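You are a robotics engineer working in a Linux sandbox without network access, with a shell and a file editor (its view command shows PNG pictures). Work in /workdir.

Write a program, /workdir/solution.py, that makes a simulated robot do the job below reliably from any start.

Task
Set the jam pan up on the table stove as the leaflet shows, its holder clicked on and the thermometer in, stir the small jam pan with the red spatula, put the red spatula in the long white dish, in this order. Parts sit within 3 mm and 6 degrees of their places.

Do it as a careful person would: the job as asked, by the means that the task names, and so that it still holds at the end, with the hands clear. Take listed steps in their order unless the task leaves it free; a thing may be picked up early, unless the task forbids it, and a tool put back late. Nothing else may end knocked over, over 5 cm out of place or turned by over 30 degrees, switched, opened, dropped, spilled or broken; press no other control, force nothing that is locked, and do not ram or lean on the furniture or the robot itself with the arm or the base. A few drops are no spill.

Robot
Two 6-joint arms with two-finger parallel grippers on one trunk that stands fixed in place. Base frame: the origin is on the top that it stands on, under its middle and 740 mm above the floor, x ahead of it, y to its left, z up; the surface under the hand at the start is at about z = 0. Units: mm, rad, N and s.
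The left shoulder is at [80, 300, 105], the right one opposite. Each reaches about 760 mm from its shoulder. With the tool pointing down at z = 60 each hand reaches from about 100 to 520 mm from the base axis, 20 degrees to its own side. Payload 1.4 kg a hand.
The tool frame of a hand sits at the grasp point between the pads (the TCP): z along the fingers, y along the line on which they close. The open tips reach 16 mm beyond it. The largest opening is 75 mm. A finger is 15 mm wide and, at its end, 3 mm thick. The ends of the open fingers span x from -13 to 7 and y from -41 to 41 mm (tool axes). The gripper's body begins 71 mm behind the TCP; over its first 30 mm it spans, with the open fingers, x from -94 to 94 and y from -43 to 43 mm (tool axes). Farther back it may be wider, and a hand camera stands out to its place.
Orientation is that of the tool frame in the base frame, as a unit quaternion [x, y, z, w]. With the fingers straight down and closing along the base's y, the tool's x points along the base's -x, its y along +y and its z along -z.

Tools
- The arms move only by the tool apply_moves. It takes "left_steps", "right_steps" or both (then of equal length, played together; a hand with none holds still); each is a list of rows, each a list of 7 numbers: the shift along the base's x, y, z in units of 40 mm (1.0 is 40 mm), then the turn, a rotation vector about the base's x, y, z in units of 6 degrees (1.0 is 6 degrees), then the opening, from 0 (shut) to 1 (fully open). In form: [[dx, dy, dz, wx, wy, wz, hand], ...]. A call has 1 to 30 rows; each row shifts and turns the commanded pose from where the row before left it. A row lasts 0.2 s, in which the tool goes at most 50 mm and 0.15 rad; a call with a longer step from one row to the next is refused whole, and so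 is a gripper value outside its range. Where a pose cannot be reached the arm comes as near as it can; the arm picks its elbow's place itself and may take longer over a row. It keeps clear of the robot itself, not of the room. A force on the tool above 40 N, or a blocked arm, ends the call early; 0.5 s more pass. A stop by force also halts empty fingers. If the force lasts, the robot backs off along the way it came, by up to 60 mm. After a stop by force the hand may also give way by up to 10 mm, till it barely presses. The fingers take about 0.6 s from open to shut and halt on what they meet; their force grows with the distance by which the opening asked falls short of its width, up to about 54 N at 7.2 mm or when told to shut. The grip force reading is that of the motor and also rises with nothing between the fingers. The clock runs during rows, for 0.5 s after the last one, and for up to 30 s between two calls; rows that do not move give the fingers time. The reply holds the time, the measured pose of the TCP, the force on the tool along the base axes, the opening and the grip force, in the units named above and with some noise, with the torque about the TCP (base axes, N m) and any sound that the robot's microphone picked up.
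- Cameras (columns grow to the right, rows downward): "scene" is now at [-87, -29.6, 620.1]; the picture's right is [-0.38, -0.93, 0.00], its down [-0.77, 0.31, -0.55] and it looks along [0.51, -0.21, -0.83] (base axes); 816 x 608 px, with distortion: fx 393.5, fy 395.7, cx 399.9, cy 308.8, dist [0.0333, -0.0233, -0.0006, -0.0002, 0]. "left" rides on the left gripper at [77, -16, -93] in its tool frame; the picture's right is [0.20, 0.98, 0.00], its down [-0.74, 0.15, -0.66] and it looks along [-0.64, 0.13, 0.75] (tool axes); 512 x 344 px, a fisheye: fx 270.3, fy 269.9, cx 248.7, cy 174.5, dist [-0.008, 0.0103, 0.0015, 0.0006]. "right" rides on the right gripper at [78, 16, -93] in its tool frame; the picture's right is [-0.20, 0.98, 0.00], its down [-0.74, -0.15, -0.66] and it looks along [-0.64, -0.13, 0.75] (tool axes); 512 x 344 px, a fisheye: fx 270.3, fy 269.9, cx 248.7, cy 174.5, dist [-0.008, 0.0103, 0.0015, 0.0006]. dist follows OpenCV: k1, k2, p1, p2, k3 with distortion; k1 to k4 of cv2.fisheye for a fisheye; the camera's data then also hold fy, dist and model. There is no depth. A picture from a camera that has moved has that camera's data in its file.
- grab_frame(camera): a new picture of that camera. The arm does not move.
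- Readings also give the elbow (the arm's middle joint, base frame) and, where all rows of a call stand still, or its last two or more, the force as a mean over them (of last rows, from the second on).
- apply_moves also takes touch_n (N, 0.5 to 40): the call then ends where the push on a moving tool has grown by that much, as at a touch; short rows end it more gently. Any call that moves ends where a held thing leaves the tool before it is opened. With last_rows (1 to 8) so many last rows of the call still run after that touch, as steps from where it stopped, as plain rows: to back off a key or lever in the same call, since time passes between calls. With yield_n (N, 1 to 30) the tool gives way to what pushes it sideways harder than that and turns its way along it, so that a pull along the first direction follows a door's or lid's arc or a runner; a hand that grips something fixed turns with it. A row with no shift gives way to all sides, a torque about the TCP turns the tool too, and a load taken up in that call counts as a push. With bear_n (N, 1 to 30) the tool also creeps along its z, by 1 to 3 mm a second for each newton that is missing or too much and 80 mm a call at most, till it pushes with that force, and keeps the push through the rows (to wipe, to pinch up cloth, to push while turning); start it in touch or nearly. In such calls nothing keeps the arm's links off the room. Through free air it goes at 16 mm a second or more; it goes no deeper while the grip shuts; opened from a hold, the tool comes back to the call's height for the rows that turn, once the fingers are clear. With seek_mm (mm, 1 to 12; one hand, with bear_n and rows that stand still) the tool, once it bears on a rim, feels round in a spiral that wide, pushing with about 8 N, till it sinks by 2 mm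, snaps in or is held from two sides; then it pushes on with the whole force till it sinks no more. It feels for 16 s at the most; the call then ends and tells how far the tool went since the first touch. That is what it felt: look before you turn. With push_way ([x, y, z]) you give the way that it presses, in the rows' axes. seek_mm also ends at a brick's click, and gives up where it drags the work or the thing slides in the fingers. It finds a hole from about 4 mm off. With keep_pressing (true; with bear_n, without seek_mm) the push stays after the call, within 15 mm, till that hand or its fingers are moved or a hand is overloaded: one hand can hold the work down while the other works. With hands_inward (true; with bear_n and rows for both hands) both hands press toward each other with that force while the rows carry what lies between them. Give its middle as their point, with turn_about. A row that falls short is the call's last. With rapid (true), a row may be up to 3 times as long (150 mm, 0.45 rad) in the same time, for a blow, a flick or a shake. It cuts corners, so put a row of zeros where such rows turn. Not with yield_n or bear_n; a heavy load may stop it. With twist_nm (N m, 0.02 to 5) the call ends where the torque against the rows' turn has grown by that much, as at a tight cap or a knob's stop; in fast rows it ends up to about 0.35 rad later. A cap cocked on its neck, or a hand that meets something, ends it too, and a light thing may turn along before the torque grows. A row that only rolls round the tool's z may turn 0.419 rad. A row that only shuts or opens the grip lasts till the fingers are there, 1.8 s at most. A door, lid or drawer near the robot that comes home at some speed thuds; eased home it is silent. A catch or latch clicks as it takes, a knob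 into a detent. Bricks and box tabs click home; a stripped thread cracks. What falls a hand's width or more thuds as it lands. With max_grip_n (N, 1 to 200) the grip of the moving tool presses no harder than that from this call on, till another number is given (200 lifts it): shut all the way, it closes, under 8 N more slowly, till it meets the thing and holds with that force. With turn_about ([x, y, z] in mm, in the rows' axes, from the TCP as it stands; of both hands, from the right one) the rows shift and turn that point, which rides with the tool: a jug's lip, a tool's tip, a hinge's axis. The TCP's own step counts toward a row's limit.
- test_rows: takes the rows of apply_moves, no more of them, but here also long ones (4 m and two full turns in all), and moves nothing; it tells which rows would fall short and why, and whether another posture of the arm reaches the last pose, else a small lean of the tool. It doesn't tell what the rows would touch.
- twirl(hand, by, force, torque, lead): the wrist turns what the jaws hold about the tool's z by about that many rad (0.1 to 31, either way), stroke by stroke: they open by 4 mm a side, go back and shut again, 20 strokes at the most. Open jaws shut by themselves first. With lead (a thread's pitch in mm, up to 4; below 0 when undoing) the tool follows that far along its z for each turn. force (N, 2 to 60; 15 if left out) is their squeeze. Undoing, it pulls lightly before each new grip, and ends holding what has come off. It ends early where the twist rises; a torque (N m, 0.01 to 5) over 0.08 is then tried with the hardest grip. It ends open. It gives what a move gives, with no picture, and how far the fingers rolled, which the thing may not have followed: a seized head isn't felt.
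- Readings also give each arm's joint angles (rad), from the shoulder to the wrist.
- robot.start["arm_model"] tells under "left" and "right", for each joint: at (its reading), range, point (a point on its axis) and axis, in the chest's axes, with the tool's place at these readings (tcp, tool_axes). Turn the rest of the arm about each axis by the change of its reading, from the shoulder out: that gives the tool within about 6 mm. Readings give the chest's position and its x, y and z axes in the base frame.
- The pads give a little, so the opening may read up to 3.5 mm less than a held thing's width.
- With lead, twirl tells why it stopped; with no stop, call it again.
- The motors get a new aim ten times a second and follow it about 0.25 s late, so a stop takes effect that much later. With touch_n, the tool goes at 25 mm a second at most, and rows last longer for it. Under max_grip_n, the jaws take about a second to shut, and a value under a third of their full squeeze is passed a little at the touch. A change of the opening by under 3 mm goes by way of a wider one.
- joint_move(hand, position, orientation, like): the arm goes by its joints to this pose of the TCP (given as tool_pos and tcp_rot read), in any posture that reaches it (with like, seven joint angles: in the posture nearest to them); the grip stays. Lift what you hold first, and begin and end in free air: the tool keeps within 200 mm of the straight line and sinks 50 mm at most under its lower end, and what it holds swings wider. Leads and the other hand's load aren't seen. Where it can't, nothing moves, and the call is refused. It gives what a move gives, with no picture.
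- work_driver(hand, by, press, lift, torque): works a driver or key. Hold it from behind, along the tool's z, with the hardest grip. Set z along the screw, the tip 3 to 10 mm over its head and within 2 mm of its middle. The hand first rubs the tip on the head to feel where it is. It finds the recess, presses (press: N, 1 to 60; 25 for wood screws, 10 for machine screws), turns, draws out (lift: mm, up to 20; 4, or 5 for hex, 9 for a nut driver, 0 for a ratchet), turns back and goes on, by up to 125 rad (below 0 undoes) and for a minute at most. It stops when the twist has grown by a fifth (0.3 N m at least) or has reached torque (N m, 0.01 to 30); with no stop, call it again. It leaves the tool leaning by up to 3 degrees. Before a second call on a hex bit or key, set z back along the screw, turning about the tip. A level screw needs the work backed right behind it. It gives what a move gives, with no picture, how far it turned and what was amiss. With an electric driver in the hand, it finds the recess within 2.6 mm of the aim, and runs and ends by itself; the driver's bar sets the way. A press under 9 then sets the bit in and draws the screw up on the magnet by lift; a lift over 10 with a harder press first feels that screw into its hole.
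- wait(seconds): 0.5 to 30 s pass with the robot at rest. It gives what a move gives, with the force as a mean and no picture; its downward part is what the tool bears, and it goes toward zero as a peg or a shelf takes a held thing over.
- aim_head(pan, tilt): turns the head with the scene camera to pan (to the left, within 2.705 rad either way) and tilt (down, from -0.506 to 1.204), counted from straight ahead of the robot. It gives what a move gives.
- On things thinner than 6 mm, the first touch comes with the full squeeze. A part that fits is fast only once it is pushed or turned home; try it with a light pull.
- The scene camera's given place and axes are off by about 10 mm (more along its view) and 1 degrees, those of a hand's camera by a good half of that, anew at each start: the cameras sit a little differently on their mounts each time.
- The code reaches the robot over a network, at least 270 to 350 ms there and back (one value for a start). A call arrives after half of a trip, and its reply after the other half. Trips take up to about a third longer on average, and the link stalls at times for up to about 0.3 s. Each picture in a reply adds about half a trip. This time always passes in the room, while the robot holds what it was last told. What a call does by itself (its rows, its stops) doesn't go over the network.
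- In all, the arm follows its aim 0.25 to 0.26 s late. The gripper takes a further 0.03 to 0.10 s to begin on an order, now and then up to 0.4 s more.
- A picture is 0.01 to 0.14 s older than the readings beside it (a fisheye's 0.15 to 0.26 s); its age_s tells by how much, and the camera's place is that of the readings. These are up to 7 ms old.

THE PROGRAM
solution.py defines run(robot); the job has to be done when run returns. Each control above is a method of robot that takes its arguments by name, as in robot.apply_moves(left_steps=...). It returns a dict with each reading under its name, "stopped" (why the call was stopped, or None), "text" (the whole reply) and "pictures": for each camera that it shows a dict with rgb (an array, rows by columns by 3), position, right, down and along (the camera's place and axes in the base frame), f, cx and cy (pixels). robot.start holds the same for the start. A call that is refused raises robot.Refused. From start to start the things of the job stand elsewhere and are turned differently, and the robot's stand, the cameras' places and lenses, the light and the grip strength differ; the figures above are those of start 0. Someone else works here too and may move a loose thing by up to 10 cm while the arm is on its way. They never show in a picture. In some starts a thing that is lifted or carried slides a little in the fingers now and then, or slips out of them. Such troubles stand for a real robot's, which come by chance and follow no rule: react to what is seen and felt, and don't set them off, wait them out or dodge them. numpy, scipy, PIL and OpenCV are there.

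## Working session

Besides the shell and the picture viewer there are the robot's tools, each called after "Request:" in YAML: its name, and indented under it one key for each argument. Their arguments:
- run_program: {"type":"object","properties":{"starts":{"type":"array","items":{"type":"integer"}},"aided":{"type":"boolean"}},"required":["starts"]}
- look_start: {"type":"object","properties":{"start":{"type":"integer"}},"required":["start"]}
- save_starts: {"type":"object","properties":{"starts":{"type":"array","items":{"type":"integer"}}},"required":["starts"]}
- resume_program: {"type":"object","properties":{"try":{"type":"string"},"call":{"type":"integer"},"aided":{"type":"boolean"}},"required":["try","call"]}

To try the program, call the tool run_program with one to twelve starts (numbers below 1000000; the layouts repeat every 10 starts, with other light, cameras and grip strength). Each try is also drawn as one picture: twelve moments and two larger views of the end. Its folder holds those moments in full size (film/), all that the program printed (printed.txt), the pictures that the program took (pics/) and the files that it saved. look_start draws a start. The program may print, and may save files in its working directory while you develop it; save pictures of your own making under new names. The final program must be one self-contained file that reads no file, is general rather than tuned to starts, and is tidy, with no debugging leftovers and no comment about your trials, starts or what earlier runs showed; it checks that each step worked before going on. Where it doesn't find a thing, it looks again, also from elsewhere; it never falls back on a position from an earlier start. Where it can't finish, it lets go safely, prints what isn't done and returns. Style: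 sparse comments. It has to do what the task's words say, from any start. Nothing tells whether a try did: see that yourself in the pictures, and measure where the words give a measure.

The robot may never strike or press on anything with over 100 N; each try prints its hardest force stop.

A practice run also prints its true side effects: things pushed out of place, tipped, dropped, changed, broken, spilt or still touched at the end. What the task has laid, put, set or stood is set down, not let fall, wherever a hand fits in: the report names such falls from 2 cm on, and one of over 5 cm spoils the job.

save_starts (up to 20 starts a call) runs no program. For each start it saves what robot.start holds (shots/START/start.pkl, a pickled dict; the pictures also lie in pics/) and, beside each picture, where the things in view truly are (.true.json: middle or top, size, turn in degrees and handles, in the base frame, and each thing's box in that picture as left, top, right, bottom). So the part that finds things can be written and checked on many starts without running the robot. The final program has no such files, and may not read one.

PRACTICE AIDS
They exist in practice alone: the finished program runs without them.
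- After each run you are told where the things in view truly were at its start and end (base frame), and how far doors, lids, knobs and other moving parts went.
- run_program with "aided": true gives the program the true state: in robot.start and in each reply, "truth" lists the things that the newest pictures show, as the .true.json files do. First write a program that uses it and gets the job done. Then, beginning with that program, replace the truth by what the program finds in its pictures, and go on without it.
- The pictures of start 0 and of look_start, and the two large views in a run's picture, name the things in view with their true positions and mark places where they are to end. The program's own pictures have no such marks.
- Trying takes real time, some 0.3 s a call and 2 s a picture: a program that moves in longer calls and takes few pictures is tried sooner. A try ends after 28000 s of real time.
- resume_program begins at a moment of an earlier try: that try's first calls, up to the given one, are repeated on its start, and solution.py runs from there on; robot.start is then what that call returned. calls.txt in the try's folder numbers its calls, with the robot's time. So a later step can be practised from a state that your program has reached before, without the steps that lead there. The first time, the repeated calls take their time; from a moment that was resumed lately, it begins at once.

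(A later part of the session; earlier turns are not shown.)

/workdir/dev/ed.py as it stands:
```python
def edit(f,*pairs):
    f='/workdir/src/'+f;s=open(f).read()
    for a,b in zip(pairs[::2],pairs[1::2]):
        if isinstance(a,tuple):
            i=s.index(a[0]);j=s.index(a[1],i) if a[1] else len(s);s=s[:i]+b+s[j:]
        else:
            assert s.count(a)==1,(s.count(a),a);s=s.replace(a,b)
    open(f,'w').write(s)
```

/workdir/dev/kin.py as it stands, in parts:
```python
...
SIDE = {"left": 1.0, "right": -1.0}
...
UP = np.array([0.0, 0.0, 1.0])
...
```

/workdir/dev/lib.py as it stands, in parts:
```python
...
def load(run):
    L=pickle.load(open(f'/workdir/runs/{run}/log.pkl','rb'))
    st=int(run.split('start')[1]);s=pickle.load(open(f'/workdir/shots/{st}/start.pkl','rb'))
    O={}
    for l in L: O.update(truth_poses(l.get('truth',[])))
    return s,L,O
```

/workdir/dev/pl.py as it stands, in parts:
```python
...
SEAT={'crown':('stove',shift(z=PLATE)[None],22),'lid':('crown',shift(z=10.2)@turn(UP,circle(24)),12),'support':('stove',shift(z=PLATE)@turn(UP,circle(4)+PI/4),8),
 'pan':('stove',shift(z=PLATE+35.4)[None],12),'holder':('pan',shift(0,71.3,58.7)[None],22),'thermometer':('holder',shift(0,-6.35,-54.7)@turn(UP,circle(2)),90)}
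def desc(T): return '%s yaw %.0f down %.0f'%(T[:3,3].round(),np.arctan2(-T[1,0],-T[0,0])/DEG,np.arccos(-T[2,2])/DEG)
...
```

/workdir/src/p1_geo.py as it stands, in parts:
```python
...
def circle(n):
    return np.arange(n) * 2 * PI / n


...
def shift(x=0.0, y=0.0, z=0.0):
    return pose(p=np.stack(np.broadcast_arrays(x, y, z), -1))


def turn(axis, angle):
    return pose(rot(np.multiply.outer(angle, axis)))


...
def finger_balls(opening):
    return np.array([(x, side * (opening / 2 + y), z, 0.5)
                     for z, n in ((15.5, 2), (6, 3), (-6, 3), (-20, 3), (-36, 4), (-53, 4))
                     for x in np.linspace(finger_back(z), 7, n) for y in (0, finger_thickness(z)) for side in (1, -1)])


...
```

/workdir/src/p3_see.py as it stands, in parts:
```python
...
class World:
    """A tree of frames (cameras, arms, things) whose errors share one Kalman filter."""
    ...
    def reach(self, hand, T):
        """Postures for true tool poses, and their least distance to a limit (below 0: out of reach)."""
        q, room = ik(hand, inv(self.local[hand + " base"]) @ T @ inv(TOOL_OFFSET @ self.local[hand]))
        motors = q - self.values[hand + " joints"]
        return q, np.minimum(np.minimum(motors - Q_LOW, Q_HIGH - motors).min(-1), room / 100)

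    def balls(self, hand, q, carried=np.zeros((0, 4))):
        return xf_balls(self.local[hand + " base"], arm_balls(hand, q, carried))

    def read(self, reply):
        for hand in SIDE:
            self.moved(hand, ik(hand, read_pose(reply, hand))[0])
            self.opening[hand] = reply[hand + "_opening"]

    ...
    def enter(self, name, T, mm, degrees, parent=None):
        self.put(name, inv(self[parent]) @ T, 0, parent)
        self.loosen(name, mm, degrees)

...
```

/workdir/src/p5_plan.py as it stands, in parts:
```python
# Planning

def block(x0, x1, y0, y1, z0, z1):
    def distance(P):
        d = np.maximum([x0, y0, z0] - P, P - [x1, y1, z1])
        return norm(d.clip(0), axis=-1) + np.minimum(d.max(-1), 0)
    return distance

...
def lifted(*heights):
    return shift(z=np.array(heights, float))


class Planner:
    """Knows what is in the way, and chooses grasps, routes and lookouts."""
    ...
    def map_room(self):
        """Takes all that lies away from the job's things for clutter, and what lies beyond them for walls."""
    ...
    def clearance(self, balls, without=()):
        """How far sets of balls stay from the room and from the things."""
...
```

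```bash
cd /workdir/dev; cat > t.py <<'E'
from ed import edit
edit('p5_plan.py','# Planning\n\n','''# Planning

class Trouble(Exception):
    """Something did not go as planned."""


''')
E
python t.py; sed -i '/^class Trouble/d' pl.py; (python pl.py "range(5)" v > o1 2>&1 &  python pl.py "range(5,10)" v > o2 2>&1; wait); cat o1 o2 | grep -v -e crown -e lid -e support
```

```text
0 99
    pan take right 3.3 [401.  37.  73.] yaw -60 down 30 [2] 0.0s 0.1s
    pan finish right 1.9 [ 383. -210.  154.] yaw 130 down 30 ['NOWAY'] 0.0s 5.4s
    holder take right 15.9 [ 239. -511.   59.] yaw 2 down 4 [2] 0.2s 0.4s
    holder rest right 15.1 [ 358. -504.   45.] yaw -135 down 0 [2] 0.2s 0.1s
    holder take right 4.8 [ 355. -507.   44.] yaw 45 down 20 [1] 0.0s 0.0s
    holder finish right 3.8 [ 254. -267.  184.] yaw 9 down 20 [3] 0.0s 0.8s
    thermometer take right 17.1 [ 382. -687.   32.] yaw 2 down 30 [2] 5.7s 0.1s
    thermometer pass right 15.8 [354. 122. 417.] yaw -45 down 99 [2, 2] 5.3s 0.2s
    thermometer pass left 8.0 [459. -29. 316.] yaw -170 down 95 [-1, 1, 2] 5.4s 0.2s
    thermometer finish right 1.0 [ 254. -267.  218.] yaw 9 down 45 [-3, 1] 0.0s 1.7s
    spatula take right 21.3 [ 339. -603.   32.] yaw 2 down 29 [2] 2.7s 0.2s
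    spatula pass right 19.3 [259.  59. 376.] yaw 7 down 84 [-1, 2, 3] 2.7s 0.9s
    spatula finish left 12.6 [ 327. -251.  328.] yaw 99 down 105 [-1, 4] 2.5s 0.6s
    spatula FAIL no grasp brings the spatula to its place
1 166
    pan take left 1.2 [412. 421.  71.] yaw 61 down 30 [2] 0.0s 0.1s
    pan finish left 0.4 [323.  94. 152.] yaw -43 down 30 [2] 0.0s 0.4s
    holder take right 13.9 [ 232. -215.   59.] yaw 3 down 4 [-1, 1] 0.2s 0.0s
    holder rest right 13.1 [ 342. -207.   45.] yaw -45 down 0 [1] 0.2s 0.0s
    holder take left 2.8 [ 337. -202.   42.] yaw -45 down 40 [-1, 2] 0.0s 0.4s
    holder finish left 1.4 [257. -18. 182.] yaw -104 down 40 [3] 0.0s 0.4s
    thermometer take right 9.8 [ 378. -389.   33.] yaw 3 down 0 [-1, 1] 4.1s 0.1s
    thermometer finish right 8.5 [255. -30. 214.] yaw 74 down 90 [-1, 2] 0.0s 0.3s
    spatula take right 14.4 [ 455. -300.   32.] yaw 3 down 1 [2] 2.7s 0.2s
    spatula finish right 12.7 [268.  40. 329.] yaw 31 down 90 [-1, 2] 3.4s 0.5s
    spatula pass right 22.1 [ 360. -120.  434.] yaw -29 down 81 [1, 1] 2.8s 0.1s
    spatula pass left 15.7 [215. -29. 349.] yaw -179 down 100 [-2, 1, 1] 2.7s 0.2s
    spatula finish right 7.2 [ 593. -432.   30.] yaw 87 down 18 [-1, 3] 0.1s 0.9s
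2 170
    pan take right 1.4 [379.  63.  71.] yaw 104 down 30 [2] 0.0s 0.1s
    pan finish right 0.4 [ 300. -198.  152.] yaw 6 down 30 [2] 0.0s 0.1s
    holder FAIL no grasp brings the holder to its place
    thermometer FAIL no grasp brings the thermometer to its place
    spatula take right 20.7 [ 345. -601.   33.] yaw 1 down 14 [2] 2.5s 3.5s
    spatula pass right 23.6 [315. -54. 332.] yaw -43 down 82 [3, 1] 3.0s 2.7s
    spatula finish left 13.7 [ 309. -259.  324.] yaw 95 down 120 [-1, 2] 2.4s 0.7s
    spatula FAIL no grasp brings the spatula to its place
3 174
    pan take left 1.2 [407. 424.  71.] yaw 60 down 30 [2] 0.0s 0.1s
    pan finish left 0.4 [297. 101. 152.] yaw -35 down 30 [3] 0.0s 0.4s
    holder take right 13.8 [ 240. -200.   59.] yaw -0 down 4 [-1, 1] 0.2s 0.0s
    holder rest right 13.1 [ 349. -198.   45.] yaw -30 down 0 [1] 0.2s 0.0s
    holder take left 2.8 [ 343. -194.   42.] yaw -30 down 40 [-1, 2] 0.0s 0.6s
    holder finish left 1.3 [247. -20. 182.] yaw -96 down 40 [3] 0.0s 0.5s
    thermometer take right 9.7 [ 317. -380.   32.] yaw -0 down 15 [-1, 1] 4.7s 0.1s
    thermometer pass right 14.7 [338.  65. 276.] yaw -179 down 99 [-1, 2, 1] 4.7s 0.3s
    thermometer pass left 9.0 [273. -27. 357.] yaw 60 down 109 [-1, 1, 1] 6.1s 0.2s
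    thermometer finish right 0.7 [246. -32. 214.] yaw 46 down 90 [-3, 1] 0.0s 4.6s
    spatula take right 14.4 [ 458. -295.   32.] yaw -0 down 1 [1] 3.5s 0.1s
    spatula finish right 12.6 [250.  40. 329.] yaw 39 down 90 [-1, 2] 3.4s 0.8s
    spatula pass right 22.9 [ 502. -118.  319.] yaw -52 down 105 [2, 3] 2.7s 2.4s
    spatula pass left 15.5 [371. -66. 404.] yaw 6 down 77 [-2, 1, 2] 3.1s 1.0s
    spatula finish right 7.2 [ 593. -432.   29.] yaw 87 down 18 [-2, 2] 0.1s 0.4s
4 -75
    pan take right 2.5 [412. 121.  71.] yaw 61 down 30 [2] 0.0s 0.1s
    pan finish right 0.8 [ 315. -223.  152.] yaw 76 down 30 [2] 0.0s 0.1s
    holder take right 13.4 [ 248. -505.   59.] yaw 1 down 4 [2] 0.2s 0.2s
    holder rest right 12.6 [ 357. -505.   45.] yaw -0 down 0 [1] 0.2s 0.0s
    holder take right 2.1 [ 351. -505.   43.] yaw -0 down 30 [1] 0.0s 0.0s
    holder finish right 1.1 [ 447. -225.  183.] yaw 15 down 30 [3] 0.0s 0.5s
    thermometer take right 16.6 [ 386. -684.   32.] yaw 1 down 30 [2] 4.8s 0.1s
    thermometer pass right 13.7 [ 405. -136.  413.] yaw -81 down 109 [2, 1] 6.1s 0.2s
    thermometer pass left 6.8 [370. -30. 421.] yaw 39 down 109 [-3, 1, 1] 4.9s 0.3s
    thermometer finish right 0.7 [ 447. -225.  281.] yaw 6 down 90 [-2, 1] 0.0s 0.1s
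    spatula take right 17.1 [ 463. -597.   37.] yaw 1 down 29 [2] 2.8s 0.3s
    spatula finish right 13.9 [ 374. -244.  324.] yaw -165 down 120 [2] 2.8s 0.3s
    spatula FAIL no grasp brings the spatula to its place
5 92
    pan take left 1.6 [400. 378.  71.] yaw 89 down 30 [2] 0.0s 0.0s
    pan finish left 0.6 [344.  60. 152.] yaw -87 down 30 [-1, 3] 0.0s 0.5s
    holder FAIL no grasp brings the holder to its place
    thermometer FAIL no grasp brings the thermometer to its place
    spatula take right 14.1 [ 451. -293.   31.] yaw 2 down 14 [-1, 1] 3.2s 0.1s
    spatula finish right 12.6 [273.  52. 327.] yaw -88 down 105 [2] 3.5s 0.6s
    spatula pass right 22.8 [ 484. -133.  298.] yaw -43 down 82 [2, 1] 3.0s 0.1s
    spatula pass left 15.9 [284.  41. 426.] yaw -163 down 66 [-2, 1, 1] 2.3s 0.2s
    spatula finish right 7.1 [ 593. -432.   30.] yaw 87 down 18 [-1, 3] 0.1s 3.6s
6 -81
    pan take right 2.5 [412. 121.  71.] yaw 61 down 30 [2] 0.0s 0.1s
    pan finish right 0.9 [ 319. -253.  152.] yaw 70 down 30 [2] 0.0s 0.2s
    holder take right 13.3 [ 242. -493.   59.] yaw -2 down 4 [2] 0.3s 0.2s
    holder rest right 12.5 [ 351. -497.   45.] yaw -0 down 0 [1] 0.2s 0.0s
    holder take right 2.1 [ 345. -497.   43.] yaw -0 down 30 [1] 0.0s 0.0s
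    holder finish right 1.1 [ 450. -269.  183.] yaw 9 down 30 [3] 0.0s 1.1s
    thermometer take right 16.1 [ 373. -677.   32.] yaw -2 down 15 [2] 6.2s 0.1s
    thermometer pass right 14.1 [346.  97. 382.] yaw -43 down 82 [3, 2] 4.8s 0.8s
    thermometer pass left 7.1 [248.  -9. 375.] yaw 25 down 98 [-1, 2, 3] 4.8s 0.5s
    thermometer finish right 0.3 [ 450. -269.  282.] yaw 9 down 75 [-2, 1] 0.0s 0.2s
    spatula take right 15.0 [ 456. -595.   31.] yaw -2 down 14 [2] 2.7s 0.4s
    spatula finish right 12.4 [ 382. -280.  327.] yaw -171 down 105 [2] 3.2s 0.4s
    spatula FAIL no grasp brings the spatula to its place
7 99
    pan take right 2.7 [530. -10.  71.] yaw 33 down 30 [2] 0.0s 0.1s
    pan finish right 0.5 [ 349. -326.  152.] yaw -44 down 30 [2] 0.0s 0.2s
    holder take right 15.0 [ 236. -495.   59.] yaw -5 down 4 [2] 0.2s 0.3s
    holder rest right 14.2 [ 354. -503.   45.] yaw -135 down 0 [2] 0.2s 0.1s
    holder take right 3.9 [ 350. -506.   44.] yaw 45 down 20 [2] 0.0s 0.1s
    holder finish right 2.9 [ 333. -283.  184.] yaw 9 down 20 [2] 0.0s 0.4s
    thermometer take right 15.6 [ 356. -687.   32.] yaw -5 down 15 [2] 5.2s 0.1s
    thermometer pass right 13.8 [398. -56. 361.] yaw -43 down 82 [2, 1] 5.5s 0.4s
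    thermometer pass left 7.1 [386. 153. 364.] yaw 65 down 81 [-1, 1, 1] 5.8s 0.1s
    thermometer finish right 0.4 [ 333. -283.  283.] yaw 9 down 60 [-2, 1] 0.0s 0.1s
    spatula take right 24.2 [ 323. -599.   32.] yaw -5 down 29 [2] 2.5s 0.2s
    spatula pass right 22.5 [305. 100. 307.] yaw 7 down 84 [2, 3] 2.5s 3.6s
    spatula finish left 13.8 [ 402. -261.  327.] yaw 114 down 105 [-1, 4] 2.1s 5.6s
    spatula FAIL no grasp brings the spatula to its place
8 15
    pan take left 12.3 [511. 127.  71.] yaw -52 down 30 [-1, 1] 0.3s 0.1s
    pan rest left 11.4 [420. 149.  71.] yaw 24 down 30 [1] 0.3s 0.1s
    pan take right 1.3 [430.   7.  71.] yaw -16 down 30 [-1, 1] 0.0s 0.2s
    pan finish right 0.4 [ 321. -332.  152.] yaw 14 down 30 [2] 0.0s 0.2s
    holder FAIL no grasp brings the holder to its place
    thermometer take right 10.5 [ 382. -675.   36.] yaw -0 down 45 [2] 5.9s 0.3s
    thermometer pass right 6.9 [354. 123. 393.] yaw -12 down 98 [-1, 2, 2] 4.7s 0.3s
    thermometer finish left 0.4 [ 286. -191.  280.] yaw 105 down 105 [-1, 5] 0.0s 7.1s
    spatula take right 18.2 [ 467. -590.   31.] yaw 0 down 14 [-1, 2] 3.4s 0.2s
    spatula finish right 13.5 [ 301. -265.  327.] yaw -150 down 105 [-2, 2] 3.4s 0.3s
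    spatula FAIL no grasp brings the spatula to its place
9 -97
    pan take right 1.6 [399. 113.  71.] yaw 60 down 30 [2] 0.0s 0.1s
    pan finish right 0.4 [ 320. -213.  152.] yaw 54 down 30 [2] 0.0s 0.1s
    holder take right 13.4 [ 250. -495.   59.] yaw -0 down 4 [2] 0.2s 0.3s
    holder rest right 12.6 [ 359. -496.   45.] yaw -0 down 0 [1] 0.2s 0.0s
    holder take right 2.1 [ 353. -496.   43.] yaw -0 down 30 [1] 0.0s 0.0s
    holder finish right 1.2 [ 441. -264.  183.] yaw -7 down 30 [2] 0.0s 1.0s
    thermometer take right 15.6 [ 387. -675.   32.] yaw -0 down 30 [2] 4.8s 0.2s
    thermometer pass right 13.7 [330.  68. 394.] yaw -61 down 116 [2, 1] 6.0s 0.4s
    thermometer pass left 6.6 [239. -29. 357.] yaw -3 down 98 [-1, 1, 1] 4.5s 0.1s
    thermometer finish right 0.3 [ 441. -264.  282.] yaw -7 down 75 [-1, 1] 0.0s 0.1s
    spatula take right 17.1 [ 467. -590.   31.] yaw 0 down 14 [2] 2.5s 0.4s
    spatula finish right 12.4 [ 373. -256.  327.] yaw 173 down 105 [2] 2.7s 0.4s
    spatula FAIL no grasp brings the spatula to its place
```

```bash
cd /workdir/dev; cat > t.py <<'E'
import sys;sys.argv=['','[]']
from pl import *
def dbg(W,P,n,goal):
  for h in SIDE:
    G=GRIPS[n].grasps
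    tools=(goal.poses[:,None]@G)[:,:,None];tools=np.concatenate([tools@BACK_OFF,goal.sweep@tools],2)
    q,m=W.reach(h,tools);mm=m.min(2)
    for k in np.argsort(-mm.ravel())[:5]:
        i,j=np.unravel_index(k,mm.shape);b=W.balls(h,q[i,j],finger_balls(GRIPS[n].opening))[:,3:]
        g=P.clearance(b[...,None,:],[n])
        if mm[i,j]>-.5:print('  ',n,h,i,desc(tools[i,j,1]),m[i,j],np.degrees(q[i,j,-1]).round(),g.min(1).round(),g.argmin(1)+3)
for st in (2,5,8):
    s,L,O=load(f'007_start{st}');W=World(s);P=Planner(W);print(st)
    for n in MESH: W.enter(n,O[n],1,1)
    W.read(L[0]);P.map_room()
    for n,(b,S,rise) in SEAT.items():
        if n in('holder','thermometer'): dbg(W,P,n,Places(W[b]@S,0,lifted(0,rise+15)))
        W.enter(n,W[b]@S[0],1,1)
S=shift(z=DISH_FLOOR+14)@turn(UP,circle(2)+PI/2)[:,None,None]@LYING@turn(UP,np.add.outer(circle(2),np.radians([-30,-20,-10,0,10,20,30])))@shift(z=-125)
dbg(W,P,'spatula',Places(W['dish']@S.reshape(-1,4,4),np.tile([3,1.5,.5,0,.5,1.5,3],4),lifted(0,30)))
E
python t.py
```

```text
2
   holder right 0 [ 297. -339.  185.] yaw 80 down nan [-0.2  -0.02 -0.17] [  1.  -1.  84.  98.  90. -79.] [48.  4. 40.] [32 32 32]
   holder right 0 [ 298. -338.  185.] yaw -100 down nan [-0.2  -0.02 -0.17] [-19.  -1.  84.  98.  90.  81.] [48.  3. 40.] [28 29 28]
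   holder right 0 [ 297. -340.  185.] yaw -100 down 10 [-0.21 -0.02 -0.17] [-25.   0.  86.  98.  81.  74.] [47.  2. 39.] [28 29 28]
   holder right 0 [ 298. -337.  185.] yaw 80 down 10 [-0.21 -0.03 -0.18] [  7.   1.  85.  98.  99. -72.] [47.  3. 39.] [31 31 31]
   holder right 0 [ 297. -341.  185.] yaw 80 down 10 [-0.21 -0.03 -0.18] [ -6.  -1.  84.  98.  80. -86.] [46.  2. 38.] [32 32 32]
   thermometer left 0 [ 298. -333.  183.] yaw 80 down 105 [0.37 0.53 0.39] [ 60.  49.  61. -39.  51.  13.] [-28. -26.  24.] [19 24 24]
   thermometer left 1 [ 298. -333.  183.] yaw 80 down 105 [0.37 0.53 0.39] [ 60.  49.  61. -39.  51.  13.] [-28. -26.  24.] [21 24 24]
   thermometer left 0 [ 300. -327.  182.] yaw 80 down 105 [0.35 0.51 0.44] [ 59.  47.  64. -40.  51.  14.] [-24. -22.  22.] [20 24 24]
   thermometer left 1 [ 300. -327.  182.] yaw 80 down 105 [0.35 0.51 0.44] [ 59.  47.  64. -40.  51.  14.] [-24. -22.  22.] [20 24 24]
   thermometer left 1 [ 300. -327.  212.] yaw 80 down 105 [0.43 0.59 0.33] [ 59.  47.  58. -34.  51.  14.] [-22. -34.  37.] [24 24 24]
5
   holder left 0 [196.  53. 183.] yaw -178 down 40 [0.01 0.23 0.09] [ 90.  -4. 102.  83. 129. -88.] [-67. -34. -34.] [12 12 12]
   holder left 0 [194.  53. 181.] yaw -178 down 50 [0.   0.25 0.11] [ 94.  -2. 107.  82. 139. -82.] [-82. -53. -53.] [12 12 12]
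   holder left 0 [195.  53. 182.] yaw 2 down 40 [-0.    0.23  0.08] [ 75.  -3.  90.  83. 128.  73.] [-22.  -2.   3.] [24 32 24]
   holder left 0 [197.  53. 184.] yaw -178 down 30 [-0.01  0.19  0.05] [ 85.  -4.  97.  85. 119. -94.] [-36. -10. -10.] [12 12 12]
   holder left 0 [196.  53. 183.] yaw 2 down 30 [-0.02  0.19  0.04] [ 69.  -1.  84.  86. 117.  68.] [-10.  -1.  10.] [24 32 24]
   holder right 0 [194.  53. 181.] yaw -178 down 50 [0.07 0.31 0.16] [ 93.  17.  85.  79. 139. -89.] [-76. -51. -51.] [9 9 9]
   holder right 0 [196.  53. 183.] yaw -178 down 40 [0.03 0.25 0.1 ] [ 90.  17.  79.  82. 129. -93.] [-62. -37. -37.] [9 9 9]
   holder right 0 [193.  53. 181.] yaw 2 down 50 [0.   0.25 0.09] [ 83.  17.  70.  83. 138.  77.] [-34.  -5.  -5.] [9 9 9]
   holder right 0 [197.  53. 184.] yaw -178 down 30 [-0.02  0.18  0.02] [ 86.  18.  72.  87. 119. -97.] [-38. -19. -19.] [9 9 9]
   holder right 0 [195.  53. 182.] yaw 2 down 40 [-0.04  0.18  0.02] [ 79.  20.  63.  87. 128.  74.] [-6. -2. 18.] [ 9 32  9]
   thermometer left 1 [199.  53. 159.] yaw -178 down 60 [ 0.08  0.35 -0.04] [ 95.  -1. 102.  90. 148. -77.] [-74. -59. -59.] [12 12 12]
   thermometer left 0 [199.  53. 159.] yaw -178 down 60 [ 0.08  0.35 -0.04] [ 95.  -1. 102.  90. 148. -77.] [-74. -59. -59.] [12 12 12]
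   thermometer left 1 [198.  53. 156.] yaw 2 down 60 [ 0.02  0.34 -0.05] [ 85.  -3.  87.  91. 149.  84.] [-56. -12. -11.] [12 12 12]
   thermometer left 0 [198.  53. 156.] yaw 2 down 60 [ 0.02  0.34 -0.05] [ 85.  -3.  87.  91. 149.  84.] [-56. -12. -11.] [12 12 12]
   thermometer left 0 [193.  53. 162.] yaw -178 down 60 [ 0.04  0.33 -0.09] [ 96.  -0. 101.  93. 148. -75.] [-68. -66. -66.] [12 12 12]
   thermometer right 1 [199.  53. 159.] yaw -178 down 60 [0.18 0.34 0.06] [ 93.  18.  80.  85. 149. -87.] [-68. -54. -55.] [9 9 9]
   thermometer right 0 [199.  53. 159.] yaw -178 down 60 [0.18 0.34 0.06] [ 93.  18.  80.  85. 149. -87.] [-68. -54. -55.] [9 9 9]
   thermometer right 1 [199.  53. 158.] yaw -178 down 75 [0.05 0.08 0.08] [ 95.  20.  88.  82. 164. -80.] [-78. -59. -59.] [8 8 9]
   thermometer right 0 [199.  53. 158.] yaw -178 down 75 [0.05 0.08 0.08] [ 95.  20.  88.  82. 164. -80.] [-78. -59. -59.] [8 8 9]
   thermometer right 1 [193.  53. 162.] yaw -178 down 60 [0.13 0.34 0.01] [ 94.  18.  79.  87. 149. -85.] [-70. -59. -61.] [8 9 9]
8
   holder left 0 [ 284. -186.  181.] yaw -75 down 50 [0.73 0.65 0.42] [62. 27. 63. 41. 80. -8.] [37. -2. 35.] [32 34 32]
   holder left 0 [ 284. -187.  182.] yaw -75 down 40 [ 0.22  0.21 -0.01] [63. 46. 25. 70. 82. -9.] [40. -2. 35.] [32 32 32]
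   holder left 0 [ 285. -189.  183.] yaw -75 down 30 [-0.28 -0.22 -0.44] [64. 52. 14. 85. 84. -9.] [36.  2. 22.] [28 28 28]
   holder right 0 [ 287. -196.  185.] yaw -75 down 10 [-0.18  0.   -0.15] [ 8. -1. 86. 96. 80. 83.] [47.  3. 39.] [31 31 30]
   holder right 0 [ 287. -198.  184.] yaw -75 down 20 [-0.18  0.01 -0.14] [ 2.  0. 89. 96. 71. 76.] [46.  2. 39.] [31 31 30]
   holder right 0 [ 287. -197.  185.] yaw 105 down 10 [-0.19  0.   -0.15] [ 27.   0.  82.  97.  80. -78.] [47.  3. 39.] [34 28 34]
   holder right 0 [ 288. -199.  184.] yaw 105 down 20 [-0.2  -0.   -0.15] [ 20.  -1.  83.  97.  70. -85.] [46.  4. 37.] [34 28 34]
   holder right 0 [ 286. -194.  185.] yaw -75 down 0 [-0.2  -0.02 -0.17] [15. -1. 84. 98. 90. 90.] [48.  4. 40.] [33 33 32]
   thermometer left 0 [ 284. -184.  188.] yaw -75 down 75 [1.03 1.13 0.97] [61. 11. 87.  9. 76. -3.] [ 27.   6. 103.] [32 32  8]
   thermometer left 1 [ 284. -184.  188.] yaw -75 down 75 [1.03 1.13 0.97] [61. 11. 87.  9. 76. -3.] [ 27.   6. 103.] [33 32  8]
   thermometer left 0 [ 285. -190.  155.] yaw -75 down 75 [0.96 1.11 1.13] [61. 11. 93.  1. 76. -3.] [17. -0. 70.] [28 46 33]
   thermometer left 1 [ 285. -190.  155.] yaw -75 down 75 [0.96 1.11 1.13] [61. 11. 93.  1. 76. -3.] [17. -0. 70.] [28 46 33]
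   thermometer left 0 [ 285. -190.  185.] yaw -75 down 75 [1.04 1.13 0.94] [61. 12. 86.  8. 76. -3.] [22.  6. 99.] [32 45 32]
   thermometer right 1 [ 288. -199.  159.] yaw -75 down 60 [-0.26 -0.06 -0.47] [-12.  12.  92. 115.  40.  45.] [-19. -19.  52.] [14 13 13]
   thermometer right 0 [ 288. -199.  159.] yaw -75 down 60 [-0.26 -0.06 -0.47] [-12.  12.  92. 115.  40.  45.] [-19. -19.  52.] [14 15 15]
   thermometer right 0 [ 289. -205.  162.] yaw -75 down 60 [-0.28 -0.09 -0.5 ] [-13.  13.  90. 117.  40.  43.] [-13. -18.  54.] [14 15 13]
   thermometer right 1 [ 289. -205.  162.] yaw -75 down 60 [-0.28 -0.09 -0.5 ] [-13.  13.  90. 117.  40.  43.] [-13. -18.  54.] [14 13 13]
   spatula right 7 [ 594. -520.   20.] yaw -117 down 52 [0.71 0.75 0.74] [-16.  41.  81.  18. 126.  73.] [-71. -89. -59.] [24 24 24]
   spatula right 0 [ 594. -520.   20.] yaw -117 down 52 [0.71 0.75 0.74] [-16.  41.  81.  18. 126.  73.] [-71. -89. -59.] [24 24 24]
   spatula right 7 [ 591. -516.   25.] yaw -117 down 52 [0.7  0.74 0.74] [-16.  40.  81.  18. 126.  73.] [-66. -92. -62.] [24 24 24]
   spatula right 0 [ 591. -516.   25.] yaw -117 down 52 [0.7  0.74 0.74] [-16.  40.  81.  18. 126.  73.] [-66. -92. -62.] [24 24 24]
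   spatula right 0 [ 590. -519.   27.] yaw -106 down 41 [0.8  0.79 0.7 ] [-21.  41.  76.  27. 108.  71.] [-29. -45. -15.] [24 24 24]/workdir/dev/pl.py:4: RuntimeWarning: invalid value encountered in arccos
  def desc(T): return '%s yaw %.0f down %.0f'%(T[:3,3].round(),np.arctan2(-T[1,0],-T[0,0])/DEG,np.arccos(-T[2,2])/DEG)
```

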